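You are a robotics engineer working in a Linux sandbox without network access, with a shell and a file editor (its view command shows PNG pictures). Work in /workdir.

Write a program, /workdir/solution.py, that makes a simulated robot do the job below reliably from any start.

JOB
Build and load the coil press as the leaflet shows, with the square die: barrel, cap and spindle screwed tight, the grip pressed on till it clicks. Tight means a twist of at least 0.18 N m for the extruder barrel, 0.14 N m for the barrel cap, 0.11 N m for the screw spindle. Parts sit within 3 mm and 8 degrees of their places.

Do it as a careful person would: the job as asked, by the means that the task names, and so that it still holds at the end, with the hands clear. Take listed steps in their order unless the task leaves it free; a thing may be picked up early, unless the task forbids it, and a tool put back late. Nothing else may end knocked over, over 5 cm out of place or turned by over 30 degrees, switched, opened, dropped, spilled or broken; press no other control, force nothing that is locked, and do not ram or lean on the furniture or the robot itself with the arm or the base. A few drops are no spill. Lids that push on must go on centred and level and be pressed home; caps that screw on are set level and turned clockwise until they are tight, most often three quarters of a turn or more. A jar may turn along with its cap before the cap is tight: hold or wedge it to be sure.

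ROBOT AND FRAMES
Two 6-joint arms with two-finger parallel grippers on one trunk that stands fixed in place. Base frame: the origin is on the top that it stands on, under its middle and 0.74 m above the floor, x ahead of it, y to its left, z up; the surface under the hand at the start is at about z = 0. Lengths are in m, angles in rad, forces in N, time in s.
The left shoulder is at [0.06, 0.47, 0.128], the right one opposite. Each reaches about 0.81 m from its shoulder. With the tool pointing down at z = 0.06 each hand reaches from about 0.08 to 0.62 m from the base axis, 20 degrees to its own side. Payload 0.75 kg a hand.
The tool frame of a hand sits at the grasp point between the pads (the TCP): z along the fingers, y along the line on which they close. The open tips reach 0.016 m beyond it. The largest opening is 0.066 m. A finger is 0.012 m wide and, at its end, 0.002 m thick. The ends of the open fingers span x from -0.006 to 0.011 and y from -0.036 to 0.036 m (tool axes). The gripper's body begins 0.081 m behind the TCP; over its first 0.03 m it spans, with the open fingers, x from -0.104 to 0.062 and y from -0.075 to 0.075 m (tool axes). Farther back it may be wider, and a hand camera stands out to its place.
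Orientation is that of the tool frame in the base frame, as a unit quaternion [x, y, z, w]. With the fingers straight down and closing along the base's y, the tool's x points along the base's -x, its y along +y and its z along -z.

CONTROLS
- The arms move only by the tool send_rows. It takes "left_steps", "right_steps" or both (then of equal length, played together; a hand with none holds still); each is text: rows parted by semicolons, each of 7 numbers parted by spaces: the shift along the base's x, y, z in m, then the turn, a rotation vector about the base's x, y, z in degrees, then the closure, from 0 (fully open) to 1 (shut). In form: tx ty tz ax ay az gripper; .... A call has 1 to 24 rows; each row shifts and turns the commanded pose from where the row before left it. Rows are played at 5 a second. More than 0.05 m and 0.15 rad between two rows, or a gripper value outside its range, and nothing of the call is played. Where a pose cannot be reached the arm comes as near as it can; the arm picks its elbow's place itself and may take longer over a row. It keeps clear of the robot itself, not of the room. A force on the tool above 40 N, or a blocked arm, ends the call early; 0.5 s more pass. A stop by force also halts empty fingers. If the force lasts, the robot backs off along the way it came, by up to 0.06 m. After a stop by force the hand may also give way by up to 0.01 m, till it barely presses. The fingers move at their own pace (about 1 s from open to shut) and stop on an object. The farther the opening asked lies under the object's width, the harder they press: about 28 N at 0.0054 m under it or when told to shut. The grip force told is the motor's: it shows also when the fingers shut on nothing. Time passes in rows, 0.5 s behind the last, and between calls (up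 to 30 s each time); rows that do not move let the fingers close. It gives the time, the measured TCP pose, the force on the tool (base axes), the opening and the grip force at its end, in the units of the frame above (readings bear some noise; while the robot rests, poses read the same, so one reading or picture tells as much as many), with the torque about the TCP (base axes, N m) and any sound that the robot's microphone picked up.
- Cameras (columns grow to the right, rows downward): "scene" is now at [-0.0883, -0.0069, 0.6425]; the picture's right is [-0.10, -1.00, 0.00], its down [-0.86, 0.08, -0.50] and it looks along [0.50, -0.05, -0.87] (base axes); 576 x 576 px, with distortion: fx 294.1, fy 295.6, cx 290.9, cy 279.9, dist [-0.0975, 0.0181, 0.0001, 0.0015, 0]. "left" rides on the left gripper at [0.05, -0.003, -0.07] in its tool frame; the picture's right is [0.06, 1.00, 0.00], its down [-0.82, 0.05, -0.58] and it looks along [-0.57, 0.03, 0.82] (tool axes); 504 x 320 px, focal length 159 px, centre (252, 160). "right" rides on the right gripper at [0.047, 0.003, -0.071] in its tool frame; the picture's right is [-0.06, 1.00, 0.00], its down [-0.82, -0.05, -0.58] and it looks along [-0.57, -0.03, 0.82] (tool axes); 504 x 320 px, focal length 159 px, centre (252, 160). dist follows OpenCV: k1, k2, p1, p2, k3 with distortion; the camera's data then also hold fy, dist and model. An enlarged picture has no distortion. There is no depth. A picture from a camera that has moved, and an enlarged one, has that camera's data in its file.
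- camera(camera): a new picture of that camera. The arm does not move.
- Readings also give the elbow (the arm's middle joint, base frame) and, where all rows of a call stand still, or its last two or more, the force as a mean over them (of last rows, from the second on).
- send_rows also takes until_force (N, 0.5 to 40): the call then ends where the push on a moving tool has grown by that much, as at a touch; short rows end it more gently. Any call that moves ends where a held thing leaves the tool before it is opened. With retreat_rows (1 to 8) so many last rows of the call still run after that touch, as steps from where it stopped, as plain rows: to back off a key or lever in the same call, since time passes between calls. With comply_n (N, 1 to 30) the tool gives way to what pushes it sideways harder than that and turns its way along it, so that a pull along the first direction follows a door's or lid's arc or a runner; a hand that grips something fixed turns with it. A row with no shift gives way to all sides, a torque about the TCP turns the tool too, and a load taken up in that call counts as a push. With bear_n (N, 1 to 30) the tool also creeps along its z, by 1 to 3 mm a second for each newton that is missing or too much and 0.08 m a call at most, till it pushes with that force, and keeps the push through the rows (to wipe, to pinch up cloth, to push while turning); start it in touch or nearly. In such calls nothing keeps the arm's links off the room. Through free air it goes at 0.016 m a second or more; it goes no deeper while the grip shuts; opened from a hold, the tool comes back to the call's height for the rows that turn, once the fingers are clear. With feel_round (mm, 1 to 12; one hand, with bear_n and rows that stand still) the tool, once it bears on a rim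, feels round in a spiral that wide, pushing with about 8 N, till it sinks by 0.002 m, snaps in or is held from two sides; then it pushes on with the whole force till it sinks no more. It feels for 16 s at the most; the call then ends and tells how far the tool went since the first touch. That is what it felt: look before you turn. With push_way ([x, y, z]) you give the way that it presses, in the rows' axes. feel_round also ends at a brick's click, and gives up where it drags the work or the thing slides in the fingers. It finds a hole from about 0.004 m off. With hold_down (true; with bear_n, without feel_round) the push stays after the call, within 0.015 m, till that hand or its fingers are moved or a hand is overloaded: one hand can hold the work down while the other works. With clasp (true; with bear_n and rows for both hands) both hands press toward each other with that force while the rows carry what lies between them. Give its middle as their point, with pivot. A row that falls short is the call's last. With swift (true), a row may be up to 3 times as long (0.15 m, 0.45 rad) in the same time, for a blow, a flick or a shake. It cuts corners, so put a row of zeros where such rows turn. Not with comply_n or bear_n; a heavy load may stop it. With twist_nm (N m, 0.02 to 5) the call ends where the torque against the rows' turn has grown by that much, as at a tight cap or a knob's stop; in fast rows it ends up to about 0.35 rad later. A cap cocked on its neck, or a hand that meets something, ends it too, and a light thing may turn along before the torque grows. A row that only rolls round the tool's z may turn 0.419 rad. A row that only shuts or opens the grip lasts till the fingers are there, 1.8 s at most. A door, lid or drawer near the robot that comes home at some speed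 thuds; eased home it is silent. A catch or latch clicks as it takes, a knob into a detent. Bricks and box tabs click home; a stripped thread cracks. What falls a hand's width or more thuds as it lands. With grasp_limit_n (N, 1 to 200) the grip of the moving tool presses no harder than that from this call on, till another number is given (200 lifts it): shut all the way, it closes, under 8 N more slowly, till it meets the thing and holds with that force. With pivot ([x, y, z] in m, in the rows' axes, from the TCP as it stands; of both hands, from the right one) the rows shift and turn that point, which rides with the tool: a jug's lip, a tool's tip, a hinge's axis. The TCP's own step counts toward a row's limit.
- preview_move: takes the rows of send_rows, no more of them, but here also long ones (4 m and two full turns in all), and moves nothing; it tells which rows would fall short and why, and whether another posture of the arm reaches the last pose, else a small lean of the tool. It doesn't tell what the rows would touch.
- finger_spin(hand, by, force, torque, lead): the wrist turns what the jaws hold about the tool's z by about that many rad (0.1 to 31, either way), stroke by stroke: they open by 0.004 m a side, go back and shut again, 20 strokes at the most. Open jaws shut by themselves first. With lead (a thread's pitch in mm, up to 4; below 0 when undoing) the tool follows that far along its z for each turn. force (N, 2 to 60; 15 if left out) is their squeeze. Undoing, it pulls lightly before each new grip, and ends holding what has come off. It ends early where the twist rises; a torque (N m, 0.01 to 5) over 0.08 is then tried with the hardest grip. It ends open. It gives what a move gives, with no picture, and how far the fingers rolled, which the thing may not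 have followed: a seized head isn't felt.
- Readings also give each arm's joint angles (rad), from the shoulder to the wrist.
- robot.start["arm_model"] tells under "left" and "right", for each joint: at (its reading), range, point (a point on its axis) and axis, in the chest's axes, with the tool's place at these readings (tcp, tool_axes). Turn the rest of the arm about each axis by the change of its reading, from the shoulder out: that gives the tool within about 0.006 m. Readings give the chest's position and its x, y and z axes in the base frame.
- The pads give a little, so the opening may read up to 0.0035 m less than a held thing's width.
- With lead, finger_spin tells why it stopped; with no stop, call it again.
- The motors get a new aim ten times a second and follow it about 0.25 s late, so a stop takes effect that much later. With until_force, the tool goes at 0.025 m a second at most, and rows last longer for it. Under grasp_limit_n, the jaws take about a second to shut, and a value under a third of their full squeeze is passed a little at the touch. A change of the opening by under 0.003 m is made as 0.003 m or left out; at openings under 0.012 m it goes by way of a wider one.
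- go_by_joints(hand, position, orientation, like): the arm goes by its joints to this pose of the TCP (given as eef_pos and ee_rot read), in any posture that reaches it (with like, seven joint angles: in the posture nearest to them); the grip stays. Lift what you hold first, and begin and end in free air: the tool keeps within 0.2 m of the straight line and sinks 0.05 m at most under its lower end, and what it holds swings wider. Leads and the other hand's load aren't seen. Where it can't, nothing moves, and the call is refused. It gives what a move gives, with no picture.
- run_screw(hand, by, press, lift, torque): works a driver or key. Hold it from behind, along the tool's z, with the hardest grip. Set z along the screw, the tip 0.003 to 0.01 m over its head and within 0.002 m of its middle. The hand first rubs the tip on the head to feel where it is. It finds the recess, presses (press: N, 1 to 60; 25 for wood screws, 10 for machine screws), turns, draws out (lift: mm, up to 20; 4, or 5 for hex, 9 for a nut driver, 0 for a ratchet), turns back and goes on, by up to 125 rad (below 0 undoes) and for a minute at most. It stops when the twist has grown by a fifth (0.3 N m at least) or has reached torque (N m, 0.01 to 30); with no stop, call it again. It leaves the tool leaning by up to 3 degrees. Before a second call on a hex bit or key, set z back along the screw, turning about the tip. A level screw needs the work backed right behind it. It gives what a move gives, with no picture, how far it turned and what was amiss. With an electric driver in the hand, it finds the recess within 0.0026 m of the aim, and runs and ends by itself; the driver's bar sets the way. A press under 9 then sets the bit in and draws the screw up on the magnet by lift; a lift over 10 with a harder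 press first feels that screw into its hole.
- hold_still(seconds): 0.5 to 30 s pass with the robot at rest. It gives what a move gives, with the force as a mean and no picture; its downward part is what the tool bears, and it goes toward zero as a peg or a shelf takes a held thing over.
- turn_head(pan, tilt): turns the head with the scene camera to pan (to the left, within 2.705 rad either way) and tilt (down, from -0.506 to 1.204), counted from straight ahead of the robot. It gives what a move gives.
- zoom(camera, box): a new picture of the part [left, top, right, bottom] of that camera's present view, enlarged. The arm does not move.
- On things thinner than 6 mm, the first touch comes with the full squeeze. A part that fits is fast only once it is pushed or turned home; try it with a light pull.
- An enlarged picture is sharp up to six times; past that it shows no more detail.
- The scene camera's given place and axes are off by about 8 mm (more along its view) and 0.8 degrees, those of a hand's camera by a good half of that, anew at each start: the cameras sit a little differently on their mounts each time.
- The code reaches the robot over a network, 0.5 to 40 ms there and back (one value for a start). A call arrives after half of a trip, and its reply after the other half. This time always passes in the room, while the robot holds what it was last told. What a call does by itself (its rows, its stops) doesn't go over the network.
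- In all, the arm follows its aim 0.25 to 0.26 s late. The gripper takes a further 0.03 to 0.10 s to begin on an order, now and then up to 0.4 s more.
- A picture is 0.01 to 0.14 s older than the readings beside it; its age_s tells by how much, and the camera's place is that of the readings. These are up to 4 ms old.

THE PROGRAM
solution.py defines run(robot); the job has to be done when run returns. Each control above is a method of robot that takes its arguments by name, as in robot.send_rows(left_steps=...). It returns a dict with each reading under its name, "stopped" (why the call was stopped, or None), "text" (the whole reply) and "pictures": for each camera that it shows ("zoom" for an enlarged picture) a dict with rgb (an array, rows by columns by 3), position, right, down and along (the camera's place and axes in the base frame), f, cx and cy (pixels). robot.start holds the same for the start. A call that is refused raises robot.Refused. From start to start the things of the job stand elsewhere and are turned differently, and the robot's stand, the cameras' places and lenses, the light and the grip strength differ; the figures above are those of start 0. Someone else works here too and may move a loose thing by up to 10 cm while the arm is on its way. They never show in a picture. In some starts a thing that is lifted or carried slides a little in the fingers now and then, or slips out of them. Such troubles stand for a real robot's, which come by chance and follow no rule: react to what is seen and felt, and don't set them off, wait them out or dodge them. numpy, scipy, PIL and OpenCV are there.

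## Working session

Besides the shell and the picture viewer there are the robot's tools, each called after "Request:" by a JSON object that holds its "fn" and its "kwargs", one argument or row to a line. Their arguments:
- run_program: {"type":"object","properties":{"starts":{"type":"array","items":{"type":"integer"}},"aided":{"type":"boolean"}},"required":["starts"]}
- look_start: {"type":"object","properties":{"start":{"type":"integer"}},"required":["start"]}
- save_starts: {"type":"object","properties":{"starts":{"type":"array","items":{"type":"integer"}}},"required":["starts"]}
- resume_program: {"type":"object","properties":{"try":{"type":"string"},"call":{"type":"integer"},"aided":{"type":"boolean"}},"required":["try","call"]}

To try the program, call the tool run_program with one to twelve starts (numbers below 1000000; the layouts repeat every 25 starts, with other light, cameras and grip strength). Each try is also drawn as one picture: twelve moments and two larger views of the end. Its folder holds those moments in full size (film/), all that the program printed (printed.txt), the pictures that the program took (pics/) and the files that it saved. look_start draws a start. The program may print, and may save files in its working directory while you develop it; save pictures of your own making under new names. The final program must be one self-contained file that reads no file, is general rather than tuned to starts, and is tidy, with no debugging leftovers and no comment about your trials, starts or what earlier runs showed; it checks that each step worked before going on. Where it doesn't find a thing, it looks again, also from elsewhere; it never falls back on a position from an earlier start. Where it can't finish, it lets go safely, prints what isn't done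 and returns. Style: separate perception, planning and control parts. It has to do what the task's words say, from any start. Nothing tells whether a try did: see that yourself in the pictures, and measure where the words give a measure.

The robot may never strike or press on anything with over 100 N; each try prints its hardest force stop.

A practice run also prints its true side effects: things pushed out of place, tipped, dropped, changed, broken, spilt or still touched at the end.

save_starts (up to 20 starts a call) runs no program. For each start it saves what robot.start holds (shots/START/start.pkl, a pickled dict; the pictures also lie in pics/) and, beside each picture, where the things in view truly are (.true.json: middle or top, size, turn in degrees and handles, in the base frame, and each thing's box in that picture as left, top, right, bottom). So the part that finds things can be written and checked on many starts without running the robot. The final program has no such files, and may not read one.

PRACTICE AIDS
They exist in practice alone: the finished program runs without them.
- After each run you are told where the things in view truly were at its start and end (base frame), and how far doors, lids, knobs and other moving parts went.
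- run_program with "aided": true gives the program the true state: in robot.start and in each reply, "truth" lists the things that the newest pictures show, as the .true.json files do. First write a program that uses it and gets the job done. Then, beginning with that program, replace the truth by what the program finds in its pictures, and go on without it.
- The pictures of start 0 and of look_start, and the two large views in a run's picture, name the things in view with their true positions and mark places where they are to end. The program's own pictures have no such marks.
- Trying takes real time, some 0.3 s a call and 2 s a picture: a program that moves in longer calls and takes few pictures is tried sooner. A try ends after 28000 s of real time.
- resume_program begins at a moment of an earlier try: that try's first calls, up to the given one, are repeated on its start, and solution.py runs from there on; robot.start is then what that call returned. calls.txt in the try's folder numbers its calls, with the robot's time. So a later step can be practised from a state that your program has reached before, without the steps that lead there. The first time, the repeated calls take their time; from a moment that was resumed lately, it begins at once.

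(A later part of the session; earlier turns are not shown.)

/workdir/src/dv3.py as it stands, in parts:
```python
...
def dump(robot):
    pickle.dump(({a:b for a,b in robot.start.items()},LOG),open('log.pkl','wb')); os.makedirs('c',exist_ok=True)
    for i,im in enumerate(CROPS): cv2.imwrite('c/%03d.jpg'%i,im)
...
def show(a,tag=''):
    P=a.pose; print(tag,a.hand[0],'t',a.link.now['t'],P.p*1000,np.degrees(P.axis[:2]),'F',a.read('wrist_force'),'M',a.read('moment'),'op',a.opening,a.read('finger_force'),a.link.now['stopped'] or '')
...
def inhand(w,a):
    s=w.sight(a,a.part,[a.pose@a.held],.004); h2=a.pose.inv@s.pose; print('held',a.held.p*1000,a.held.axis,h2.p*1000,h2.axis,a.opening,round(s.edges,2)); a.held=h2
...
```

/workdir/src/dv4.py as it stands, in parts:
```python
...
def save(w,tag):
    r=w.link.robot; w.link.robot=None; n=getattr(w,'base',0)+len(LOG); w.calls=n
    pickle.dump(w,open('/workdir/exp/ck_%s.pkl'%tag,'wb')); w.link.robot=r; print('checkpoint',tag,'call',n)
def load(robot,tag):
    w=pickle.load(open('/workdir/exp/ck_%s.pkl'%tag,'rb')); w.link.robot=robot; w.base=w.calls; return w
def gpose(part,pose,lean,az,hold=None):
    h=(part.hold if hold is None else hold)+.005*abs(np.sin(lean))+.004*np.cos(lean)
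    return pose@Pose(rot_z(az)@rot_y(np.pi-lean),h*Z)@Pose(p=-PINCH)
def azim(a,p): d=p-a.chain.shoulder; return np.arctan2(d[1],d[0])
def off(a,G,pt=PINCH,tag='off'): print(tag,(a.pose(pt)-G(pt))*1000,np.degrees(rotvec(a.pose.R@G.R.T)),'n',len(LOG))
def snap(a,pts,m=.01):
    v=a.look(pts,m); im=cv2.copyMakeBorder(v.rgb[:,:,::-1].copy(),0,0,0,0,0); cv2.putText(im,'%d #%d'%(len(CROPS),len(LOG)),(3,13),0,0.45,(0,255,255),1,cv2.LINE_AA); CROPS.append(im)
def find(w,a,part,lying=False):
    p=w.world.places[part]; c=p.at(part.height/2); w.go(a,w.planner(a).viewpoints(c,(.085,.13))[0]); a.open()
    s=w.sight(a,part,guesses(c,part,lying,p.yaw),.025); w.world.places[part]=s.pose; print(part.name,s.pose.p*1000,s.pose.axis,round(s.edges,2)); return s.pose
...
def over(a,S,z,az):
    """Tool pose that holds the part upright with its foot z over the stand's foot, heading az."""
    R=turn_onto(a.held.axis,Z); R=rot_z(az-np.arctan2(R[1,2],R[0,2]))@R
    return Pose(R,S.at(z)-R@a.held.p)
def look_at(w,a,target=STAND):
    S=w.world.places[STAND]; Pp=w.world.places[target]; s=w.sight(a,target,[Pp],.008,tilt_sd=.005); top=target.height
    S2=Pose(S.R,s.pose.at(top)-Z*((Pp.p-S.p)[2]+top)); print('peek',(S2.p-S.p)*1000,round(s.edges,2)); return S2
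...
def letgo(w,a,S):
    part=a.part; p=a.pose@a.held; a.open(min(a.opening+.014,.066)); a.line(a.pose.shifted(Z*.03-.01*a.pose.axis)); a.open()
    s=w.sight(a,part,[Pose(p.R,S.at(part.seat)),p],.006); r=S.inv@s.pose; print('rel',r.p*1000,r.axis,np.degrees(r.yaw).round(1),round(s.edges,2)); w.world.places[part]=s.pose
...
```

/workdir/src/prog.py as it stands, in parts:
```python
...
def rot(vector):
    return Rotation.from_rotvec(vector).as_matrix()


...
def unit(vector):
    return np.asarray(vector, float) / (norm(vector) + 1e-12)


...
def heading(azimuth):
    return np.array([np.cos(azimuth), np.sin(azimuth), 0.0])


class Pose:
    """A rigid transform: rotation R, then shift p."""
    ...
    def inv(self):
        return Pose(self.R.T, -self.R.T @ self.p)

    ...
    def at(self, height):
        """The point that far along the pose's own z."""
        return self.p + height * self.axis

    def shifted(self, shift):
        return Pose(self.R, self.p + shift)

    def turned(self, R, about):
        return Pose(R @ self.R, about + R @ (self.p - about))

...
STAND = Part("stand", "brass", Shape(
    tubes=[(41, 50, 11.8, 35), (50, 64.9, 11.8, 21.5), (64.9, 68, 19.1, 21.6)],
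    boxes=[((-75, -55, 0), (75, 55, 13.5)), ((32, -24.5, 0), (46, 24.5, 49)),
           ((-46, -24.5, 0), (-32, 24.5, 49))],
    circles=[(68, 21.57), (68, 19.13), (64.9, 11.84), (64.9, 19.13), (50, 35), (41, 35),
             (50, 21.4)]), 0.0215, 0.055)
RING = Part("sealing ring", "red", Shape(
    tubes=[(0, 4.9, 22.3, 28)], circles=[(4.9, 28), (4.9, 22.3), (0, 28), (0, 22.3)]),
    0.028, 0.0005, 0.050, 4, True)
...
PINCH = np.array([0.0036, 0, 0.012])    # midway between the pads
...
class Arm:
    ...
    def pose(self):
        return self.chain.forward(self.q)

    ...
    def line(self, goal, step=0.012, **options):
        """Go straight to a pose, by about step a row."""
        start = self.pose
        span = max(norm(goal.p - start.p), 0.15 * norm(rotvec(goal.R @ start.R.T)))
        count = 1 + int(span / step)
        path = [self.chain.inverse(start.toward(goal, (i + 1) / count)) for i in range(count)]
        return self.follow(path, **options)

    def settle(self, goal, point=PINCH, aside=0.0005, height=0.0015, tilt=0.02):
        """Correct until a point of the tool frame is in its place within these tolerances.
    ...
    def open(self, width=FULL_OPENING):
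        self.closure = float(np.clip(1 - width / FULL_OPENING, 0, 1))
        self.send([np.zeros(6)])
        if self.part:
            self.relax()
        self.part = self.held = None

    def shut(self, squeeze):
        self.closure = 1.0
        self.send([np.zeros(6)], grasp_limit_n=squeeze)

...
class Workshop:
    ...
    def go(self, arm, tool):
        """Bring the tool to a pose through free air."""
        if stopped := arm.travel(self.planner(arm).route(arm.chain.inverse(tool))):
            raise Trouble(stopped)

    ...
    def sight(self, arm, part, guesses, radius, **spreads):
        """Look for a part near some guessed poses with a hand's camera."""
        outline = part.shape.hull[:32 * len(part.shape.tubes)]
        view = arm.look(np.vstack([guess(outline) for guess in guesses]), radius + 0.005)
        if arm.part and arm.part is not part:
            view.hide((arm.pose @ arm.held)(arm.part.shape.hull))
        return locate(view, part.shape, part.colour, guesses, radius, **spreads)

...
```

```bash
cd /workdir; cat src/p3_planning.py src/p4_control.py
```

```text
# ======================================================================================
# Planning
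# ======================================================================================

JOINTS = [0, 1, 3, 4, 5, 6]     # the readings list a third joint that these arms lack


class Chain:
    """Kinematics of one arm: waist, shoulder, elbow and a spherical wrist."""

    def __init__(self, start, hand):
        model = start["arm_model"][hand]
        points = np.array(model["point"]) + start["chest position"]
        at = np.array(model["at"])[JOINTS]
        self.limits = np.array(model["range"])[JOINTS]
        self.sense = np.sign(model["axis"][0][2])
        self.shoulder = points[1]
        upper = points[3] - points[1]
        self.upper, self.fore = norm(upper), norm(points[5] - points[3])
        self.hand = norm(np.add(model["tcp"], start["chest position"]) - points[5])
        self.crook = np.arctan2(upper @ heading(self.sense * at[0]), upper[2]) - at[1]

    def links(self, q):
        """The elbow's place, the wrist's place and the tool's pose."""
        waist = rot_z(self.sense * q[0])
        elbow = self.shoulder + waist @ rot_y(q[1] + self.crook)[:, 2] * self.upper
        forearm = waist @ rot_y(q[1] + q[2])
        wrist = elbow + forearm[:, 2] * self.fore
        R = forearm @ rot_z(self.sense * q[3]) @ rot_y(q[4]) @ rot_z(self.sense * q[5])
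        return elbow, wrist, Pose(R, wrist + R[:, 2] * self.hand)

    def forward(self, q):
        return self.links(q)[2]

    def jacobian(self, q, point):
        """How a point of the tool frame shifts, and the tool turns, with each joint."""
        tool = self.forward(q)
        moved = [self.forward(q + nudge) for nudge in 1e-5 * np.eye(6)]
        return np.array([np.r_[pose(point) - tool(point), rotvec(pose.R @ tool.R.T)]
                         for pose in moved]).T / 1e-5

    def stretch(self, pose):
        """How much of its full length the arm needs for a pose."""
        return norm(pose.at(-self.hand) - self.shoulder) / (self.upper + self.fore)

    def inverse(self, pose):
        """Joint angles for a pose, or as near to it as the arm stretches."""
        wrist = pose.at(-self.hand) - self.shoulder
        azimuth, out, span = np.arctan2(wrist[1], wrist[0]), norm(wrist[:2]), norm(wrist)
        cosine = (self.upper ** 2 + span ** 2 - self.fore ** 2) / (2 * self.upper * span)
        upper = np.arctan2(out, wrist[2]) - np.arccos(np.clip(cosine, -1, 1))
        fore = np.arctan2(out - self.upper * np.sin(upper), wrist[2] - self.upper * np.cos(upper))
        rest = (rot_z(azimuth) @ rot_y(fore)).T @ pose.R
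        return np.array([self.sense * azimuth, upper - self.crook, fore - upper + self.crook,
                         self.sense * np.arctan2(rest[1, 2], rest[0, 2]),
                         np.arccos(np.clip(rest[2, 2], -1, 1)),
                         self.sense * np.arctan2(rest[2, 1], -rest[2, 0])])

    def strain(self, pose):
        """How awkward a pose is: 0 is easy, infinity is out of range or singular."""
        q, stretch = self.inverse(pose), self.stretch(pose)
        room = np.minimum(q - self.limits[:, 0], self.limits[:, 1] - q).min()
        if not 0.3 < stretch < 0.975 or room < 0.17 or q[4] < 0.2:
            return np.inf
        return (12 * max(stretch - 0.87, 0) + 1.5 * max(0.6 - q[4], 0) + max(0.5 - room, 0)
                + 0.1 * abs(q[3]) + 0.05 * abs(q[5]))

    def facing(self, point, lean=0.0, roll=0.0, swing=0.0):
        """A tool pose: pointing down, leant outward (or swung aside from that), rolled."""
        out = point - self.shoulder
        R = rot_z(np.arctan2(out[1], out[0]) + swing) @ rot_y(np.pi - lean) @ rot_z(roll)
        return Pose(R, point)


def hand_spheres(opening, load=()):
    """The gripper, and the points of what it holds, as rows of x, y, z, radius."""
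    body = [(x, y, z) for x in np.linspace(-0.104, 0.062, 8) for y in np.linspace(-0.075, 0.075, 7)
            for z in (-0.081, -0.111) if x > -0.06 or abs(y) < 0.04]
    points = np.vstack([finger_points(opening, 1), finger_points(opening, -1), body,
                        np.reshape(load, (-1, 3))])
    bulges = [(0.05, 0, -0.07, 0.014), (-0.075, 0, -0.125, 0.035), (0, 0, -0.135, 0.05),
              (0, 0, -0.17, 0.045)]
    return np.vstack([np.column_stack([points, np.zeros(len(points))]), bulges])


def arm_spheres(chain, q, hand):
    elbow, wrist, tool = chain.links(q)
    return np.vstack([np.column_stack([tool(hand[:, :3]), hand[:, 3]]),
                      np.linspace([*wrist, 0.042], [*elbow, 0.048], 9),
                      np.linspace([*elbow, 0.05], [*chain.shoulder, 0.065], 7)[1:-2]])


class World:
    """Where everything stands, as far as it is known."""

    def __init__(self):
        self.places = {}        # pose of each loose or built-in part, and of the fixtures
        self.built = []

    def clearance(self, spheres, ignore=()):
        """The least gap between the spheres and the table or any thing not ignored."""
        points, radii = spheres[:, :3], spheres[:, 3]
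        gap = float((points[:, 2] - radii).min())
        for thing, pose in self.places.items():
            if thing not in ignore:
                local = pose.inv(points)
                low, high = thing.shape.bounds
                near = np.maximum(low - local, local - high).max(1) - radii < min(gap, 0.05)
                if near.any():
                    gap = min(gap, float((thing.shape.distance(local[near]) - radii[near]).min()))
        return gap


def joint_span(a, b):
    return float((np.abs(b - a) * [2.2, 2.2, 1.6, 1, 1, 0.8]).max())


class Planner:
    """Finds postures and routes for one arm that keep clear of the world and the other arm."""

    def __init__(self, world, arm, other):
        self.world, self.arm, self.chain = world, arm, arm.chain
        self.other = arm_spheres(other.chain, other.q, other.spheres())
        self.hand = arm.spheres()

    def gap(self, q, hand=None, ignore=()):
        spheres = arm_spheres(self.chain, q, self.hand if hand is None else hand)
        apart = cdist(spheres[:, :3], self.other[:, :3]) - spheres[:, 3:] - self.other[:, 3]
        return min(self.world.clearance(spheres, ignore), float(apart.min()) - 0.01)

    def route(self, goal, margin=0.025):
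        """Joint postures that lead to the goal posture, raising the arm where need be."""
        start = self.arm.q
        ends = [(q, min(self.gap(q), margin) - 0.003) for q in (start, goal)]

        def clear(a, b):
            return all(self.gap(q) >= min(margin, *(gap + 0.06 * joint_span(q, end)
                                                    for end, gap in ends))
                       for q in np.linspace(a, b, 2 + int(joint_span(a, b) / 0.05)))

        def raised(q, by):
            return np.clip(q + by * np.array([0, -1, 0.2, 0, 0.5, 0]), *self.chain.limits.T)

        lifts = sorted(product((0, 0.12, 0.25, 0.45, 0.7), repeat=2), key=sum)
        detours = [[raised(start, a), raised(goal, b)] for a, b in lifts]
        chance = np.random.default_rng(0)
        for a, b in lifts[3:] * 3:
            via = raised((start + goal) / 2, 0.4) + chance.normal(0, 0.3, 6) * [1, 1, 1, 0, 0, 0]
            detours.append([raised(start, a), via, raised(goal, b)])
        for detour in detours:
            corners = [start, *detour, goal]
            if all(clear(a, b) for a, b in zip(corners, corners[1:])):
                return corners[1:]
        raise Trouble(f"the {self.arm.hand} arm has no free way")

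    def viewpoints(self, point, distances=(0.085,)):
        """Tool poses from which the hand's camera sees a point well, the easiest first."""
        found = []
        for distance, lean, roll, swing in product(distances, (0, 0.3, 0.6, 0.9),
                                                   np.arange(-3, 4) * 0.85, (0, -0.7, 0.7)):
            if swing and not lean:
                continue
            tool = self.chain.facing(point, lean, roll, swing) @ Pose(p=(-0.015, 0, -distance))
            cost = self.chain.strain(tool)
            slant = angle_between(point - tool(self.arm.mount.p), -Z)
            if cost < np.inf and slant < 1.05 and self.gap(self.chain.inverse(tool)) > 0.03:
                found.append((cost + 0.6 * max(slant - 0.4, 0) + 0.2 * lean + 3 * distance, tool))
        return [tool for _, tool in sorted(found, key=lambda entry: entry[0])]


# ======================================================================================
# Control
# ======================================================================================

FULL_OPENING = 0.066
DROOP = np.array([0, -20.5, -6, 0, 0, 0]) / 1000        # mean of command minus reading
PLAY = np.array([2.2, 16, 7.6, 2.4, 2.8, 3.3]) / 1000   # half of each joint's dead band
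STIFFNESS = np.array([43, 265, 227, 78, 37, 10.4])      # N m per rad


class Link:
    """Passes calls to the robot and keeps the newest readings."""

    def __init__(self, robot):
        self.robot, self.now = robot, robot.start

    def __call__(self, control, **arguments):
        reply = getattr(self.robot, control)(**arguments)
        if "left_eef_pos" in reply:
            self.now = reply
        return reply


class Arm:
    """One arm with its camera. Its poses are corrected for the joints' zero errors."""

    def __init__(self, link, hand):
        self.link, self.hand = link, hand
        self.chain = Chain(link.now, hand)
        self.offsets = np.zeros(6)      # true joint angles minus their readings
        self.slack = np.zeros(6)        # where each command stands in its dead band
        self.closure = 0.0
        self.lens = link.now["pictures"][hand]
        self.mount = self.read_pose.inv @ camera_pose(self.lens)
        self.part, self.held = None, None       # what it holds, and where in the tool frame

    def read(self, name):
        return self.link.now[f"{self.hand}_{name}"]

    @property
    def read_pose(self):
        return Pose(Rotation.from_quat(self.read("ee_rot")).as_matrix(), self.read("eef_pos"))

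    @property
    def q(self):
        return self.chain.inverse(self.read_pose) + self.offsets

    @property
    def pose(self):
        return self.chain.forward(self.q)

    @property
    def opening(self):
        return self.read("opening")

    def spheres(self):
        load = self.held(self.part.shape.hull) if self.part else ()
        return hand_spheres(self.opening, load)

    def send(self, steps, **options):
        """Play rows of shift and turn; returns why they were stopped, if they were."""
        for first in range(0, len(steps), 24):
            rows = [" ".join(f"{v:.6f}" for v in (*step[:3], *np.degrees(step[3:]), self.closure))
                    for step in steps[first:first + 24]]
            reply = self.link("send_rows", **{f"{self.hand}_steps": ";".join(rows)}, **options)
            if reply["stopped"]:
                self.relax()
                return reply["stopped"]
        return None

    def relax(self):
        """Note that the robot has put the command onto the measured pose."""
        self.slack = np.clip(-DROOP, -PLAY, PLAY)

    def follow(self, path, force=None, rest=1, **options):
        """Go through joint postures, one a row, taking up the dead bands on the way.

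        With a force, the tool is taken to be in touch, and bears on the work that hard.
        """
        start = last = self.q
        aims, slack = [start + self.slack], np.clip(self.slack, -PLAY, PLAY)
        for q in path:
            moving = np.abs(q - last) > 0.25 * np.sqrt(PLAY * 0.002)
            slack = np.where(moving, np.sign(q - last) * PLAY, slack)
            last = np.where(moving, q, last)
            bend = 0 if force is None else force @ self.chain.jacobian(q, PINCH)[:3] / STIFFNESS
            aims.append(last + slack + bend)
        poses = [self.chain.forward(aim - self.offsets + DROOP) for aim in aims]
        steps = []
        for a, b in zip(poses, poses[1:]):
            step = np.r_[b.p - a.p, rotvec(b.R @ a.R.T)]
            count = 1 + int(max(norm(step[:3]) / 0.048, norm(step[3:]) / 0.145))
            steps += [step / count] * count
        stopped = self.send(steps + [np.zeros(6)] * rest, **options)
        if not stopped:
            self.slack = aims[-1] - self.q
        if not stopped and force is None:
            moved = (np.abs(self.q - start) > 0.004) & (np.abs(slack) == PLAY)
            self.slack = np.where(moved, slack, np.clip(self.slack, -PLAY, PLAY))
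        return stopped

    def line(self, goal, step=0.012, **options):
        """Go straight to a pose, by about step a row."""
        start = self.pose
        span = max(norm(goal.p - start.p), 0.15 * norm(rotvec(goal.R @ start.R.T)))
        count = 1 + int(span / step)
        path = [self.chain.inverse(start.toward(goal, (i + 1) / count)) for i in range(count)]
        return self.follow(path, **options)

    def settle(self, goal, point=PINCH, aside=0.0005, height=0.0015, tilt=0.02):
        """Correct until a point of the tool frame is in its place within these tolerances.

        Joints that would have to cross their dead band first are spared where others will do.
        """
        weights = 1 / np.array([aside, aside, height, tilt, tilt, tilt])
        for _ in range(9):
            pose = self.pose
            miss = weights * np.r_[goal(point) - pose(point), rotvec(goal.R @ pose.R.T)]
            slopes = weights[:, None] * self.chain.jacobian(self.q, point)

            def correction(free):
                step = np.linalg.lstsq(slopes * free, miss, rcond=1e-6)[0] * free
                doubt = 0.12 * np.abs(np.sign(step) * PLAY - self.slack) + 0.03 * PLAY
                return norm(np.r_[slopes @ step - miss, (slopes * doubt * free).ravel()]), step

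            _, step = min(map(correction, product((0, 1), repeat=6)), key=lambda c: c[0])
            if norm(miss) < 1 or not step.any() or self.follow([self.q + step]):
                break

    def travel(self, postures):
        """Go by the joints through some postures, easing in and out."""
        corners = np.array([self.q, *postures])
        marks = np.r_[0, np.cumsum([joint_span(a, b) + 1e-9 for a, b in zip(corners, corners[1:])])]
        share = np.linspace(0, 1, 3 + int(marks[-1] / 0.08))[1:]
        along = marks[-1] * (share - 0.12 * np.sin(2 * np.pi * share))
        return self.follow(np.column_stack([np.interp(along, marks, q) for q in corners.T]))

    def open(self, width=FULL_OPENING):
        self.closure = float(np.clip(1 - width / FULL_OPENING, 0, 1))
        self.send([np.zeros(6)])
        if self.part:
            self.relax()
        self.part = self.held = None

    def shut(self, squeeze):
        self.closure = 1.0
        self.send([np.zeros(6)], grasp_limit_n=squeeze)

    def look(self, points=None, margin=0.0):
        """A view from the hand, enlarged on some points, with the fingers hidden in it."""
        tool = self.pose
        view = take_view(self.link, self.hand, View(self.lens, tool @ self.mount), points, margin)
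        for side in (1, -1):
            view.hide(tool(finger_points(self.opening, side)), 2)
        return view


def take_view(link, camera, whole, points, margin):
    """A new picture of a camera whose whole view is given, enlarged to show some points."""
    share, centre = 1.0, whole.size / 2
    if points is not None:
        pixels = whole.project(points)
        extent = np.ptp(pixels, axis=0) + 2 * margin / max(whole.pixel_size(points.mean(0)), 1e-4)
        share = np.clip((extent / whole.size).max(), 1 / 5.5, 1)
        centre = (pixels.min(0) + pixels.max(0)) / 2
    half = whole.size * share / 2
    centre = np.clip(centre, half, whole.size - half)
    box = [float(v) for v in (*(centre - half), *(centre + half))]
    return View(link("zoom", camera=camera, box=box)["pictures"]["zoom"], whole.pose)
```

```bash
cd /workdir; cat src/p5_job.py src/dv3.py src/dv4.py; cat solution.py; cat lg.py cr.py build.py
```

```text
# ======================================================================================
# The job
# ======================================================================================

def leaning(pose, by, about, count=4):
    """The pose, and the pose tipped to several sides about a point."""
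    return [pose] + [pose.turned(rot(by * heading(a)), about) for a in around(count)]


class Workshop:
    """The robot's arms together with what it knows of the table."""

    def __init__(self, robot):
        self.link = Link(robot)
        self.world = World()
        self.arms = [Arm(self.link, "left"), Arm(self.link, "right")]

    def other(self, arm):
        return self.arms[arm is self.arms[0]]

    def planner(self, arm):
        return Planner(self.world, arm, self.other(arm))

    def go(self, arm, tool):
        """Bring the tool to a pose through free air."""
        if stopped := arm.travel(self.planner(arm).route(arm.chain.inverse(tool))):
            raise Trouble(stopped)

    def park(self, arm):
        side = np.sign(arm.chain.shoulder[1])
        self.go(arm, arm.chain.facing(arm.chain.shoulder + [0.24, 0.12 * side, 0.15]))

    def sight(self, arm, part, guesses, radius, **spreads):
        """Look for a part near some guessed poses with a hand's camera."""
        outline = part.shape.hull[:32 * len(part.shape.tubes)]
        view = arm.look(np.vstack([guess(outline) for guess in guesses]), radius + 0.005)
        if arm.part and arm.part is not part:
            view.hide((arm.pose @ arm.held)(arm.part.shape.hull))
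        return locate(view, part.shape, part.colour, guesses, radius, **spreads)

    def calibrate(self, arm):
        """Find the arm's joint zero errors from several views of the stand."""
        stand = self.world.places[STAND]
        choices = self.planner(arm).viewpoints(stand.at(0.06), (0.08, 0.13))
        taken, sightings = [], []
        while choices and len(taken) < 12:
            tool = choices[0] if not taken else max(choices, key=lambda tool: min(
                joint_span(arm.chain.inverse(tool), q) for q in taken) - arm.chain.strain(tool))
            choices.remove(tool)
            taken.append(arm.chain.inverse(tool))
            self.go(arm, tool)
            doubt = (0.07, 0.035, 0.02)[min(len(sightings), 2)]
            seen = self.sight(arm, STAND, leaning(stand, 1.5 * doubt, stand.at(0.06)), doubt)
            if seen.edges < 0.55:
                continue
            sightings.append((arm.q - arm.offsets, arm.pose.inv @ seen.pose))
            arm.offsets, stand, misfit = fit_offsets(arm.chain, sightings, self.world.places[STAND])
            if len(sightings) >= 7:
                break
        print(arm.hand, len(taken), len(sightings), np.degrees(arm.offsets).round(1), stand.p.round(4), round(misfit, 2))
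        self.world.places[STAND] = stand
"""Practice wrappers round prog."""
from dv import *
import prog
from dv2 import truth
LOG=[]; CROPS=[]
_call=Link.__call__
def call(s,control,**k):
    r=_call(s,control,**k); LOG.append((control,k,{a:b for a,b in r.items() if a not in('pictures','truth')})); return r
Link.__call__=call
_locate=prog.locate; NAMES={id(p.shape):p.name for p in vars(prog).values() if isinstance(p,Part)}
def locate2(view,shape,colour,*a,**k):
    s=_locate(view,shape,colour,*a,**k)
    im=draw(view,shape,s.pose,k=320/view.rgb.shape[0]); im=cv2.copyMakeBorder(im,0,0,0,504-im.shape[1],0)
    cv2.putText(im,'%d #%d %s e%.2f c%.2f s%.2f'%(len(CROPS),len(LOG),NAMES.get(id(shape),''),s.edges,s.colour,s.shown),(3,13),0,0.45,(0,255,255),1,cv2.LINE_AA); CROPS.append(im); return s
prog.locate=locate2
def dump(robot):
    pickle.dump(({a:b for a,b in robot.start.items()},LOG),open('log.pkl','wb')); os.makedirs('c',exist_ok=True)
    for i,im in enumerate(CROPS): cv2.imwrite('c/%03d.jpg'%i,im)
BOARD=Part('board',None,block(340,130,12)); BLOCK=Part('block',None,block(22.5,22.5,28))
LEAF=Part('leaflet',None,Shape(boxes=[((-210,-96+i*16.5,0),(210,-96+(i+1)*16.5+8,27*(i+1))) for i in range(10)]))
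MAST=Part('mast',None,Shape(tubes=[(0,700,0,45)]))
def from_truth(w,T):
    def flat(n,z=None):
        t=T[n]; return Pose(rot_z(np.radians(t['yaw'])),[*t['centre'][:2],t['foot_top_z'][0] if z is None else z])
    w.world.places[STAND]=flat('extruder stand'); B=w.world.places[BOARD]=flat('coil press ware board'); w.world.places[BLOCK]=B@Pose(p=[.275,.072,.012])
    w.world.places[LEAF]=flat('coil press leaflet'); w.world.places[MAST]=Pose(p=[0,0,0])
    for p in ORDER:
        t=T[p.name]; w.world.places[p]=Pose(rot_z(np.radians(t['yaw'])),np.array(t['centre'])-Z*p.height/2)
def start(robot,mounts=None):
    w=Workshop(robot)
    for a in w.arms: a.mount,e=find_mount(View(a.lens,a.mount),a.opening)
    from_truth(w,truth(robot.start)); return w
def show(a,tag=''):
    P=a.pose; print(tag,a.hand[0],'t',a.link.now['t'],P.p*1000,np.degrees(P.axis[:2]),'F',a.read('wrist_force'),'M',a.read('moment'),'op',a.opening,a.read('finger_force'),a.link.now['stopped'] or '')
def guesses(c,part,lying,yaw=0):
    h=part.height
    if lying: return [Pose(turn_onto(Z,heading(a)+Z*e),c-unit(heading(a)+Z*e)*h/2) for a in around(24) for e in (-.12,.12)]
    return [Pose(turn_onto(Z,a)@rot_z(yaw),c-unit(a)*h/2) for a in [Z]+[Z+.45*heading(a) for a in around(8)]]
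def axial(pose,z,R0):
    R=turn_onto(R0[:,2],-pose.axis)@R0
    return Pose(R,pose.at(z)-R@PINCH)
def pick_axial(w,a,part,roll=0,flat=True):
    p=w.world.places[part]; c=p.at(part.height/2); w.go(a,w.planner(a).viewpoints(c)[0]); a.open()
    p=w.sight(a,part,guesses(c,part,False,p.yaw),.025).pose
    if flat: p=Pose(rot_z(p.yaw),p.at(part.height)-Z*part.height)
    G=axial(p,part.hold,a.chain.facing(c,0,roll).R); U=G.shifted(-G.axis*(part.height-part.hold+.012)); w.go(a,U); a.settle(U,.002)
    p=w.sight(a,part,[p],.006,tilt_sd=.01 if flat else .2).pose; G=axial(p,part.hold,G.R); a.settle(G,.0008); print(part.name,'off',G.inv(a.pose(PINCH))*1000-PINCH*1000,p.p*1000)
    a.shut(part.squeeze); show(a,'shut'); a.held=a.pose.inv@p; a.part=part; del w.world.places[part]
    a.line(a.pose.shifted(Z*.04)); inhand(w,a)
def inhand(w,a):
    s=w.sight(a,a.part,[a.pose@a.held],.004); h2=a.pose.inv@s.pose; print('held',a.held.p*1000,a.held.axis,h2.p*1000,h2.axis,a.opening,round(s.edges,2)); a.held=h2
def align(a,goal,keep_yaw=False,R0=None):
    part=(a.pose if R0 is None else Pose(R0))@a.held
    R=goal.R@part.R.T if keep_yaw else turn_onto(part.axis,goal.axis)
    return Pose(R@part.R,goal.p)@a.held.inv
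def peek(w,a,rim,target=STAND,back=.04):
    S=w.world.places[STAND]; G=align(a,S@Pose(p=[0,0,rim+.02]),R0=a.chain.facing(S.p).R); G=G.shifted(-G.R[:,0]*back); w.go(a,G)
    Pp=w.world.places[target]; s=w.sight(a,target,[Pp],.008,tilt_sd=.005); print('peek',(s.pose.p-Pp.p)*1000,s.pose.axis,round(s.edges,2))
    top=target.height; return Pose(S.R,s.pose.at(top)-Z*((Pp.p-S.p)[2]+top))
def lower(w,a,S,rim,to,yaw=False):
    if yaw: S=S@Pose(rot_z(round(((a.pose@a.held).yaw-S.yaw)/(np.pi/2))*np.pi/2))
    G=align(a,S@Pose(p=[0,0,rim]),yaw); a.settle(G.shifted(Z*.018),.002); a.settle(G.shifted(Z*.004),.0005,a.held.p); print('off',(a.pose(a.held.p)-G(a.held.p))*1000)
    G2=G.shifted(Z*(to-rim)); a.line(G2,.002); show(a,'down'); print('off',(a.pose(a.held.p)-G2(a.held.p))*1000)
def leave(w,a,S,up=.03):
    part=a.part; p=a.pose@a.held; a.open(min(a.opening+.014,.066)); a.line(a.pose.shifted(Z*up)); a.open()
    s=w.sight(a,part,[Pose(p.R,S.at(part.seat))],.006); r=S.inv@s.pose; print('rel',r.p*1000,r.axis,np.degrees(r.yaw).round(1),round(s.edges,2)); w.world.places[part]=s.pose
"""Mechanics experiments with a leaning tool."""
from dv3 import *
import dv3, copyreg
ALL={p.name:p for m in (prog,dv3) for p in vars(m).values() if isinstance(p,Part)}
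def getpart(n): return ALL[n]
copyreg.pickle(Part,lambda p:(getpart,(p.name,)))
def save(w,tag):
    r=w.link.robot; w.link.robot=None; n=getattr(w,'base',0)+len(LOG); w.calls=n
    pickle.dump(w,open('/workdir/exp/ck_%s.pkl'%tag,'wb')); w.link.robot=r; print('checkpoint',tag,'call',n)
def load(robot,tag):
    w=pickle.load(open('/workdir/exp/ck_%s.pkl'%tag,'rb')); w.link.robot=robot; w.base=w.calls; return w
def gpose(part,pose,lean,az,hold=None):
    h=(part.hold if hold is None else hold)+.005*abs(np.sin(lean))+.004*np.cos(lean)
    return pose@Pose(rot_z(az)@rot_y(np.pi-lean),h*Z)@Pose(p=-PINCH)
def azim(a,p): d=p-a.chain.shoulder; return np.arctan2(d[1],d[0])
def off(a,G,pt=PINCH,tag='off'): print(tag,(a.pose(pt)-G(pt))*1000,np.degrees(rotvec(a.pose.R@G.R.T)),'n',len(LOG))
def snap(a,pts,m=.01):
    v=a.look(pts,m); im=cv2.copyMakeBorder(v.rgb[:,:,::-1].copy(),0,0,0,0,0); cv2.putText(im,'%d #%d'%(len(CROPS),len(LOG)),(3,13),0,0.45,(0,255,255),1,cv2.LINE_AA); CROPS.append(im)
def find(w,a,part,lying=False):
    p=w.world.places[part]; c=p.at(part.height/2); w.go(a,w.planner(a).viewpoints(c,(.085,.13))[0]); a.open()
    s=w.sight(a,part,guesses(c,part,lying,p.yaw),.025); w.world.places[part]=s.pose; print(part.name,s.pose.p*1000,s.pose.axis,round(s.edges,2)); return s.pose
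def grab(w,a,part,G,sq=None,lift=.04):
    p=w.world.places[part]; U=G.shifted(-G.axis*.04); w.go(a,U); a.line(G.shifted(-G.axis*.003)); a.settle(G,aside=.0012,height=.0012); off(a,G)
    a.open(.0548) if part is RING else a.shut(sq or part.squeeze)
    show(a,'shut'); a.held=a.pose.inv@p; a.part=part; del w.world.places[part]
    a.line(a.pose.shifted(Z*lift)); show(a,'up'); inhand(w,a)
def over(a,S,z,az):
    """Tool pose that holds the part upright with its foot z over the stand's foot, heading az."""
    R=turn_onto(a.held.axis,Z); R=rot_z(az-np.arctan2(R[1,2],R[0,2]))@R
    return Pose(R,S.at(z)-R@a.held.p)
def look_at(w,a,target=STAND):
    S=w.world.places[STAND]; Pp=w.world.places[target]; s=w.sight(a,target,[Pp],.008,tilt_sd=.005); top=target.height
    S2=Pose(S.R,s.pose.at(top)-Z*((Pp.p-S.p)[2]+top)); print('peek',(S2.p-S.p)*1000,round(s.edges,2)); return S2
def put(w,a,S,rim,to,az,push=3):
    G=over(a,S,rim+.003,az); w.go(a,G.shifted(Z*.025)); inhand(w,a); G=over(a,S,rim+.003,az); a.line(G,.006); a.settle(G,a.held.p,.0006,.002); off(a,G,a.held.p)
    G=over(a,S,to,az); a.line(G,.002,force=0*Z); off(a,G,a.held.p,'down'); show(a); a.line(G,force=-push*Z); off(a,G,a.held.p,'push'); show(a); return G
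def letgo(w,a,S):
    part=a.part; p=a.pose@a.held; a.open(min(a.opening+.014,.066)); a.line(a.pose.shifted(Z*.03-.01*a.pose.axis)); a.open()
    s=w.sight(a,part,[Pose(p.R,S.at(part.seat)),p],.006); r=S.inv@s.pose; print('rel',r.p*1000,r.axis,np.degrees(r.yaw).round(1),round(s.edges,2)); w.world.places[part]=s.pose
def feel(a,n=8,r=4):
    rep=a.link('send_rows',**{a.hand+'_steps':';'.join(['0 0 0 0 0 0 %.3f'%a.closure]*2)},bear_n=n,feel_round=r,push_way=[0,0,-1]); a.relax()
    print([l for l in rep['text'].split('\n') if not l.startswith(('left','right','chest','head'))]); show(a,'felt')
import sys; sys.path.insert(0,'/workdir/src')
from dv4 import *
def run(robot):
    try:
        w=load(robot,'cal0'); A,a=w.arms
        p=find(w,a,RING); p=Pose(p=p.at(.005)-.005*Z)
        G=gpose(RING,p,.55,1.45,-.002)
        w.go(a,G.shifted(-G.axis*.04)); a.line(G.shifted(-G.axis*.003)); a.settle(G,aside=.0012,height=.0012); off(a,G)
        a.open(.0535); show(a,'shut'); a.held=a.pose.inv@p; a.held.p[1]=0; a.part=RING; del w.world.places[RING]; a.line(a.pose.shifted(Z*.04)); show(a); inhand(w,a)
        S=w.world.places[STAND]; az=azim(a,S.p)
        w.go(a,over(a,S,.10,az).shifted(heading(az)*-.03)); S=look_at(w,a); w.world.places[STAND]=S; inhand(w,a); save(w,'ringheld')
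        G=over(a,S,.071,az); a.line(G.shifted(Z*.003)); a.settle(G,a.held.p,.0006,.002); off(a,G,a.held.p); pt=np.array([S.at(.065)]); snap(a,pt,.04)
        a.line(G.shifted(-Z*.006),.002); off(a,G,a.held.p); snap(a,pt,.04)
        a.line(G.shifted(-Z*.012),.002); off(a,G,a.held.p); snap(a,pt,.04)
        letgo(w,a,S); save(w,'ring0')
    finally: dump(robot)
import sys,pickle,glob,numpy as np
from scipy.spatial.transform import Rotation
np.set_printoptions(precision=1, suppress=True, linewidth=220)
d=sorted(glob.glob('/workdir/runs/%03d_*'%int(sys.argv[1])))[0]; h=sys.argv[2]; a,b=int(sys.argv[3]),int(sys.argv[4])
st,log=pickle.load(open(d+'/log.pkl','rb'))
for i,(n,k,r) in list(enumerate(log))[a:b]:
    if 'left_eef_pos' not in r: print(i,n); continue
    rows=k.get(h+'_steps'); s=''
    if rows: W=np.array([[float(x) for x in w.split()] for w in rows.split(';')]); s='%d %s g%.2f'%(len(W),W[:,:6].sum(0)*[1e3,1e3,1e3,1,1,1],W[-1,6])
    elif n=='send_rows': s='other'
    R=Rotation.from_quat(r[h+'_ee_rot']).as_matrix()
    print(i,n[:6],'t%.1f'%r['t'],s,{x:y for x,y in k.items() if 'steps' not in x and x!='hand'} or '','->',np.array(r[h+'_eef_pos'])*1e3,np.degrees(R[:2,2]),'F',np.round(r[h+'_wrist_force']).astype(int),'op %.1f %.0f'%(r[h+'_opening']*1e3,r[h+'_finger_force']),(r['stopped'] or '')[:90])
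import sys,glob,cv2,numpy as np
d=sorted(glob.glob('/workdir/runs/%s'%(sys.argv[1] if '_' in sys.argv[1] else '%03d_*'%int(sys.argv[1]))))[0]
F=sorted(glob.glob(d+'/c/*.jpg')); idx=[]
for a in sys.argv[2:]:
    idx+=list(range(len(F)))[slice(*[int(x) if x else None for x in a.split(':')])] if ':' in a else [int(a)]
ims=[cv2.imread(F[i]) for i in idx]; nc=3 if len(ims)<=9 else 4
if nc==4: ims=[cv2.resize(i,None,fx=.75,fy=.75,interpolation=cv2.INTER_AREA) for i in ims]
ims+=[ims[0]*0]*(-len(ims)%nc); cv2.imwrite('/workdir/view/a.png',np.vstack([np.hstack(ims[j:j+nc]) for j in range(0,len(ims),nc)])); print(len(F))
import glob,sys
src=''.join(open(f).read() for f in sorted(glob.glob('/workdir/src/p[0-9]_*.py')))
open('/workdir/src/prog.py','w').write(src)
if len(sys.argv)>1: open('/workdir/solution.py','w').write(src)
```

View /workdir/start0/pics/000_scene.png

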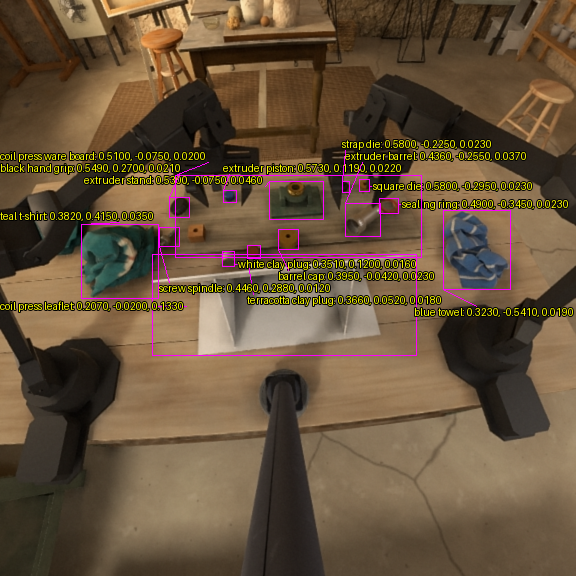

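```bash
cd /workdir; ls view exp runs | head -100; cat src/dv.py; python3 -c "
import json;d=json.load(open('shots/0/pics/000_scene.true.json'));print(json.dumps(d)[:1500])"
```

```text
exp:
a1.py
a2.py
a3.py
a4.py
a5.py
a6.py
a7.py
a8.py
a9.py
b1.py
c1.py
ck_cal0.pkl
ck_die0.pkl
ck_dieheld.pkl
ck_ring0.pkl
ck_ringheld.pkl
d1.py
d2.py
d3.py
d4.pkl
d4.py
d5.py
e1.py
mount8.pkl
stand.pkl

runs:
002_start1
004_start8
005_start0
006_start8
007_start8
008_start1
009_start0
010_start9
011_start8
012_start33
012_start58
012_start8
013_start1
013_start15
013_start8
014_start8
015_start0
016_start0
017_start0
018_start0
019_start0
020_start0
021_start0
022_start0
023_start0
024_start0

view:
a.png
b.png
m1.png
r0.png
"""Practice helpers."""
import pickle,glob,json,time,sys,os
from prog import *
np.set_printoptions(precision=2, suppress=True, linewidth=200)
def draw(v,shape,pose,im=None,k=1.5,col=(0,255,0)):
    if im is None: im=cv2.resize(v.rgb[:,:,::-1],None,fx=k,fy=k,interpolation=cv2.INTER_CUBIC)
    _,U,_=edges_in_picture(v,shape,pose,4)
    for u,s in zip(U,v.shows(U)):
        if np.abs(u).max()<5000: cv2.circle(im,tuple(int(x) for x in ((u+.5)*k-.5)*16),11,col if s else (255,0,255),-1,cv2.LINE_AA,4)
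    return im
def crop(v,shape,pose,size=380,txt=''):
    u=v.project(pose(shape.hull)); c=(u.max(0)+u.min(0))/2; k=float(np.clip(size/(np.ptp(u,axis=0).max()*1.25),0.7,5))
    im=draw(v,shape,pose,k=k); im=cv2.getRectSubPix(im,(size,size),tuple(float(x) for x in np.clip(c*k,0,np.array(im.shape[1::-1])-1)))
    cv2.putText(im,txt,(3,13),0,0.42,(0,255,255),1,cv2.LINE_AA); return im
def mont(ims,nc,f='view/a.png'):
    ims=list(ims)
    while len(ims)%nc: ims.append(ims[0]*0)
    cv2.imwrite('/workdir/'+f,np.vstack([np.hstack(ims[i:i+nc]) for i in range(0,len(ims),nc)]))
def dims(views,poses,make,prm,free,colour=None):
    """Fit shape dimensions and poses together."""
    from scipy.optimize import least_squares
    prm=dict(prm); mk=lambda x:make(type('o',(),{**prm,**dict(zip(free,x))})); x=np.array([prm[k] for k in free],float); K=len(x)
    for sig in (4,3,3,2,2,1.5,1.5,1.2,1.2):
        A=np.zeros((K+6*len(views),)*2); b=np.zeros(len(A)); sh=mk(x)
        for i,(v,P) in enumerate(zip(views,poses)):
            W,u,n=edges_in_picture(v,sh,P,3); d,w=v.nearest_edges(u,n,sig); w=w*v.shows(u)/(1+(d/(.5*sig))**2)
            z=(W-v.pose.p)@v.pose.R; G=np.c_[n,-(n*z[:,:2]).sum(1)/z[:,2]]*v.f/z[:,2:]@v.pose.R.T
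            L=P.inv(W); r=np.hypot(L[:,0],L[:,1]); J=np.zeros((len(W),len(A)))
            for j in range(K):
                s2=mk(x+np.eye(K)[j]); dL=np.zeros_like(L)
                for (z0,r0),(z1,r1) in zip(sh.circles,s2.circles):
                    m=(abs(L[:,2]-z0)<1e-6)&(abs(r-r0)<1e-6); dL[m]=np.c_[L[m,:2]*(r1/r0-1),np.full(m.sum(),z1-z0)]
                for (z0,z1,r0),(_,_,r1) in zip(sh.flanks,s2.flanks):
                    m=(L[:,2]>z0+1e-6)&(L[:,2]<z1-1e-6)&(abs(r-r0)<1e-6); dL[m,:2]=L[m,:2]*(r1/r0-1)
                J[:,j]=(G*(dL@P.R.T)).sum(1)
            J[:,K+6*i:K+6*i+6]=np.c_[G,np.cross(W-P.p,G)]; A+=J.T@(J*w[:,None]); b+=J.T@(w*d)
        s=np.linalg.solve(A+np.diag([3.]*K+([1e4]*3+[1e2]*3)*len(views)),b); x=x+s[:K]
        poses=[Pose(rot(s[K+6*i+3:K+6*i+6])@P.R,P.p+s[K+6*i:K+6*i+3]) for i,P in enumerate(poses)]
    return {k:round(float(a),2) for k,a in zip(free,x)},mk(x),poses
{"time_s": 0.0, "things": [{"name": "extruder stand", "centre": [0.53, -0.075, 0.046], "size": [0.15, 0.11, 0.068], "yaw": 90.0, "tilt": 0, "foot_top_z": [0.012, 0.08], "box": [269, 181, 323, 219]}, {"name": "sealing ring", "centre": [0.49, -0.345, 0.023], "size": [0.056, 0.056, 0.005], "yaw": 90.0, "tilt": 0, "foot_top_z": [0.02, 0.025], "box": [379, 198, 398, 213]}, {"name": "square die", "centre": [0.58, -0.295, 0.023], "size": [0.037, 0.037, 0.009], "yaw": 90.0, "tilt": 0, "foot_top_z": [0.018, 0.027], "box": [359, 179, 369, 191]}, {"name": "terracotta clay plug", "centre": [0.366, 0.052, 0.018], "size": [0.032, 0.032, 0.024], "yaw": -136.0, "tilt": 32, "foot_top_z": [-0.004, 0.04], "box": [247, 245, 260, 258]}, {"name": "white clay plug", "centre": [0.351, 0.12, 0.016], "size": [0.032, 0.032, 0.024], "yaw": 93.0, "tilt": 90, "foot_top_z": [-0.006, 0.038], "box": [222,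 251, 234, 266]}, {"name": "extruder piston", "centre": [0.573, 0.119, 0.022], "size": [0.032, 0.032, 0.02], "yaw": -99.0, "tilt": 0, "foot_top_z": [0.012, 0.032], "box": [223, 190, 236, 202]}, {"name": "extruder barrel", "centre": [0.436, -0.255, 0.037], "size": [0.054, 0.054, 0.095], "yaw": -52.0, "tilt": 95, "foot_top_z": [0.006, 0.068], "box": [345, 203, 380, 236]}, {"name": "barrel cap", "centre": [0.395, -0.042, 0.023], "size": [0.053, 0.053, 0.022], "yaw": 157.0, "tilt": 0, "foot_top_z": [0.012, 0.034], "box": [278, 229, 298, 249]}, {"name": "screw spindle", "centre": [0.446, 0.288, 0.012], "size": [0
```

```bash
cd /workdir; cat > solution.py <<'E'
import sys; sys.path.insert(0,'/workdir/src')
from dv4 import *
def ringpose(a,S,az,z,off_a,tilt):
    """tool pose: ring centre foot at z, shifted toward the gripped side, far side lowered"""
    G=over(a,S,z,az); c=G(a.held.p); toA=G(PINCH)-c; toA[2]=0; toA=unit(toA)
    return G.turned(rot(np.cross(toA,Z)*tilt),c).shifted(toA*off_a)
def run(robot):
    try:
        w=load(robot,'cal0'); A,a=w.arms
        p=find(w,a,RING); p=Pose(p=p.at(.005)-.005*Z)
        G=gpose(RING,p,.42,1.2,.001)@Pose(p=[0,.02515,0]); a.open(.024)
        w.go(a,G.shifted(-G.axis*.03)); p=w.sight(a,RING,[p],.005,tilt_sd=.01).pose; p=Pose(p=p.at(.005)-.005*Z); G=gpose(RING,p,.42,1.2,.001)@Pose(p=[0,.02515,0])
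        a.line(G.shifted(-G.axis*.003)); a.settle(G,aside=.0012,height=.0008); off(a,G)
        a.shut(20); show(a,'shut'); a.held=a.pose.inv@p; a.part=RING; del w.world.places[RING]; a.line(a.pose.shifted(Z*.04)); show(a); inhand(w,a); inhand(w,a)
        S=w.world.places[STAND]; az=azim(a,S.p)
        w.go(a,over(a,S,.10,az).shifted(heading(az)*-.03)); S=look_at(w,a); w.world.places[STAND]=S; inhand(w,a); save(w,'ringheld')
        pt=np.array([S.at(.065)])
        G=ringpose(a,S,az,.078,-.003,.2); a.line(G,.006); a.settle(G,a.held.p,.0008,.002); off(a,G,a.held.p); snap(a,pt,.04)
        G=ringpose(a,S,az,.0675,-.003,.2); a.line(G,.003); off(a,G,a.held.p); snap(a,pt,.04)
        G=ringpose(a,S,az,.0675,.0025,.2); a.line(G,.002); off(a,G,a.held.p); snap(a,pt,.04)
        G=ringpose(a,S,az,.062,.0016,0); a.line(G,.003); off(a,G,a.held.p); show(a); snap(a,pt,.04)
        letgo(w,a,S); save(w,'ring0')
    finally: dump(robot)
E
python3 build.py
```

```text
(no output)
```

Request:
{"fn": "resume_program", "kwargs": {
  "try": "016_start0",
  "call": 22
}}

```text
start 0: the program ran to its end; ended at 112 s after 36 calls; force stops 0; side effects: none; picture: runs/025_start0/film.png
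truly, at the start (base frame, m): extruder stand middle [0.53, -0.075, 0.046], turned 90.0 degrees; sealing ring middle [0.49, -0.345, 0.023], turned 90.0 degrees; square die middle [0.58, -0.295, 0.023], turned 90.0 degrees; terracotta clay plug middle [0.366, 0.052, 0.018], turned -136.0 degrees; white clay plug middle [0.351, 0.12, 0.016], turned 93.0 degrees; extruder piston middle [0.573, 0.119, 0.022], turned -99.0 degrees; extruder barrel middle [0.436, -0.255, 0.037], turned -52.0 degrees; barrel cap middle [0.395, -0.042, 0.023], turned 157.0 degrees; screw spindle middle [0.446, 0.288, 0.012], turned 10.0 degrees; black hand grip middle [0.549, 0.27, 0.021], turned 152.0 degrees; coil press leaflet middle [0.207, -0.02, 0.133], turned 91.0 degrees; coil press ware board middle [0.51, -0.075, 0.02], turned 90.0 degrees; strap die middle [0.58, -0.225, 0.023], turned 90.0 degrees; teal t-shirt middle [0.382, 0.415, 0.035], its own corners (two of the hem, then the upper outer ends) [[0.462, 0.409, 0.002], [0.383, 0.389, 0.001], [0.364, 0.513, 0.001], [0.442, 0.342, 0.003]], the middle of its top edge [0.289, 0.467, 0.002], 18% lying open; round die middle [0.58, -0.365, 0.023], turned 90.0 degrees; blue towel middle [0.323, -0.541, 0.019], its own corners [[0.266, -0.623, 0.001], [0.216, -0.476, 0.002], [0.312, -0.466, 0.029], [0.437, -0.581, 0.001]], 25% lying open
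truly, at the end (base frame, m): extruder stand middle [0.53, -0.075, 0.046], turned 90.0 degrees; sealing ring middle [0.529, -0.074, 0.065], turned 58.0 degrees; square die middle [0.58, -0.295, 0.023], turned 90.0 degrees; terracotta clay plug middle [0.366, 0.052, 0.018], turned -136.0 degrees; white clay plug middle [0.351, 0.12, 0.016], turned 93.0 degrees; extruder piston middle [0.573, 0.119, 0.022], turned -99.0 degrees; extruder barrel middle [0.456, -0.24, 0.037], turned 30.0 degrees; barrel cap middle [0.395, -0.042, 0.023], turned 157.0 degrees; screw spindle middle [0.446, 0.288, 0.012], turned 10.0 degrees; black hand grip middle [0.549, 0.27, 0.021], turned 152.0 degrees; coil press ware board middle [0.51, -0.075, 0.02], turned 90.0 degrees; strap die middle [0.58, -0.225, 0.023], turned 90.0 degrees; coil press leaflet middle [0.207, -0.02, 0.133], turned 91.0 degrees; teal t-shirt middle [0.382, 0.415, 0.035], its own corners (two of the hem, then the upper outer ends) [[0.462, 0.409, 0.002], [0.383, 0.389, 0.001], [0.364, 0.513, 0.001], [0.442, 0.342, 0.003]], the middle of its top edge [0.289, 0.467, 0.002], 18% lying open; round die middle [0.58, -0.365, 0.023], turned 90.0 degrees; folded teal t-shirt middle [0.545, 0.668, 0.031], turned 91.0 degrees
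sealing ring [ 488.02 -345.06   23.77] [-0.  0.  1.] 0.87
off [ 0.39 -0.57 -0.03] [-0.02  0.22  0.34] n 15
shut r t 90.5 [ 464.47 -338.33   40.86] [ 7.86 22.18] F [-12.5, -1.8, 1.9] M [-0.1, -0.28, -0.11] op 0.0048 17.3 
 r t 92.0 [ 463.67 -339.62   76.47] [ 7.54 21.88] F [0.7, 1.1, -9.6] M [0.02, -0.31, -0.14] op 0.0048 17.1 
held [  6.03 -24.79  17.38] [-0.41  0.01 -0.91] [  5.81 -25.02  16.39] [-0.41  0.03 -0.91] 0.0048 0.84
held [  5.81 -25.02  16.39] [-0.41  0.03 -0.91] [  5.81 -25.03  16.38] [-0.41  0.03 -0.91] 0.0048 0.85
peek [ 0.38 -0.95 -0.08] 0.76
held [  5.81 -25.03  16.38] [-0.41  0.03 -0.91] [  5.88 -25.06  16.55] [-0.42  0.02 -0.91] 0.0048 0.84
checkpoint ringheld call 44
off [-0.58  0.05 -0.24] [0.4  0.54 0.19] n 25
off [ 1.04 -1.46 -1.26] [-0.27  0.04 -0.21] n 27
off [0.77 0.01 0.83] [-0.13 -0.18  0.02] n 29
off [1.17 0.6  5.58] [ 0.78 -0.03  0.01] n 31
 r t 108.3 [513.51 -55.61 100.01] [18.29 16.1 ] F [-4.3, -5.8, 6.4] M [-0.13, 0.28, -0.09] op 0.0048 16.4 
rel [ 2.01  0.99 50.86] [ 0.01 -0.01  1.  ] -122.3 0.57
checkpoint ring0 call 58
```

```bash
cd /workdir; python3 cr.py 25 2:; python3 lg.py 25 right 20 40
```

```text
11
20 zoom
21 zoom
22 send_r t100.5 8 [ 29.6  10.5 -19.1   9.1   6.6   1. ] g1.00  -> [516.8 -59.5 109.2] [13.2 22.2] F [-20 -14  -4] op 4.8 17 
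23 send_r t101.5 2 [ 0.8 -2.  -0.1  0.1  0.3  0.3] g1.00  -> [519.1 -62.4 109.1] [12.9 22.5] F [-18 -14  -3] op 4.8 17 
24 send_r t102.4 2 [-1.4  0.7 -0.1  0.2  0.4  0.1] g1.00  -> [517.2 -61.7 108.9] [12.2 22.8] F [-20 -14  -3] op 4.8 17 
25 zoom
26 send_r t104.0 5 [ -1.9   0.3 -16.1  -0.8  -0.2  -0.2] g1.00  -> [518.6 -62.8  97.2] [12.8 22.1] F [0 0 6] op 4.8 17 
27 zoom
28 send_r t105.5 5 [-3.9  6.2 21.   1.5 -1.5  0.2] g1.00  -> [514.9 -57.   99.3] [12.9 22.3] F [ 8  4 -1] op 4.8 17 
29 zoom
30 send_r t108.3 11 [ -1.    4.3 -23.9  -9.6  -5.9  -0.2] g1.00  -> [513.8 -53.7  95.7] [19.2 15. ] F [-4 -6  6] op 4.8 16 
31 zoom
32 send_r t109.2 1 [0. 0. 0. 0. 0. 0.] g0.72  -> [509.5 -48.4  95.9] [19.  15.4] F [-16 -13   1] op 18.5 0 
33 send_r t110.8 5 [-1.7 -2.3 63.8  1.6 -1.9 -0.1] g0.72  -> [510.  -53.5 125.1] [19.  14.8] F [-1  1 -8] op 18.9 0 
34 send_r t112.2 1 [0. 0. 0. 0. 0. 0.] g0.00  -> [510.8 -53.7 127.9] [19.2 14.7] F [ 4  4 -4] op 65.9 0 
35 zoom
```

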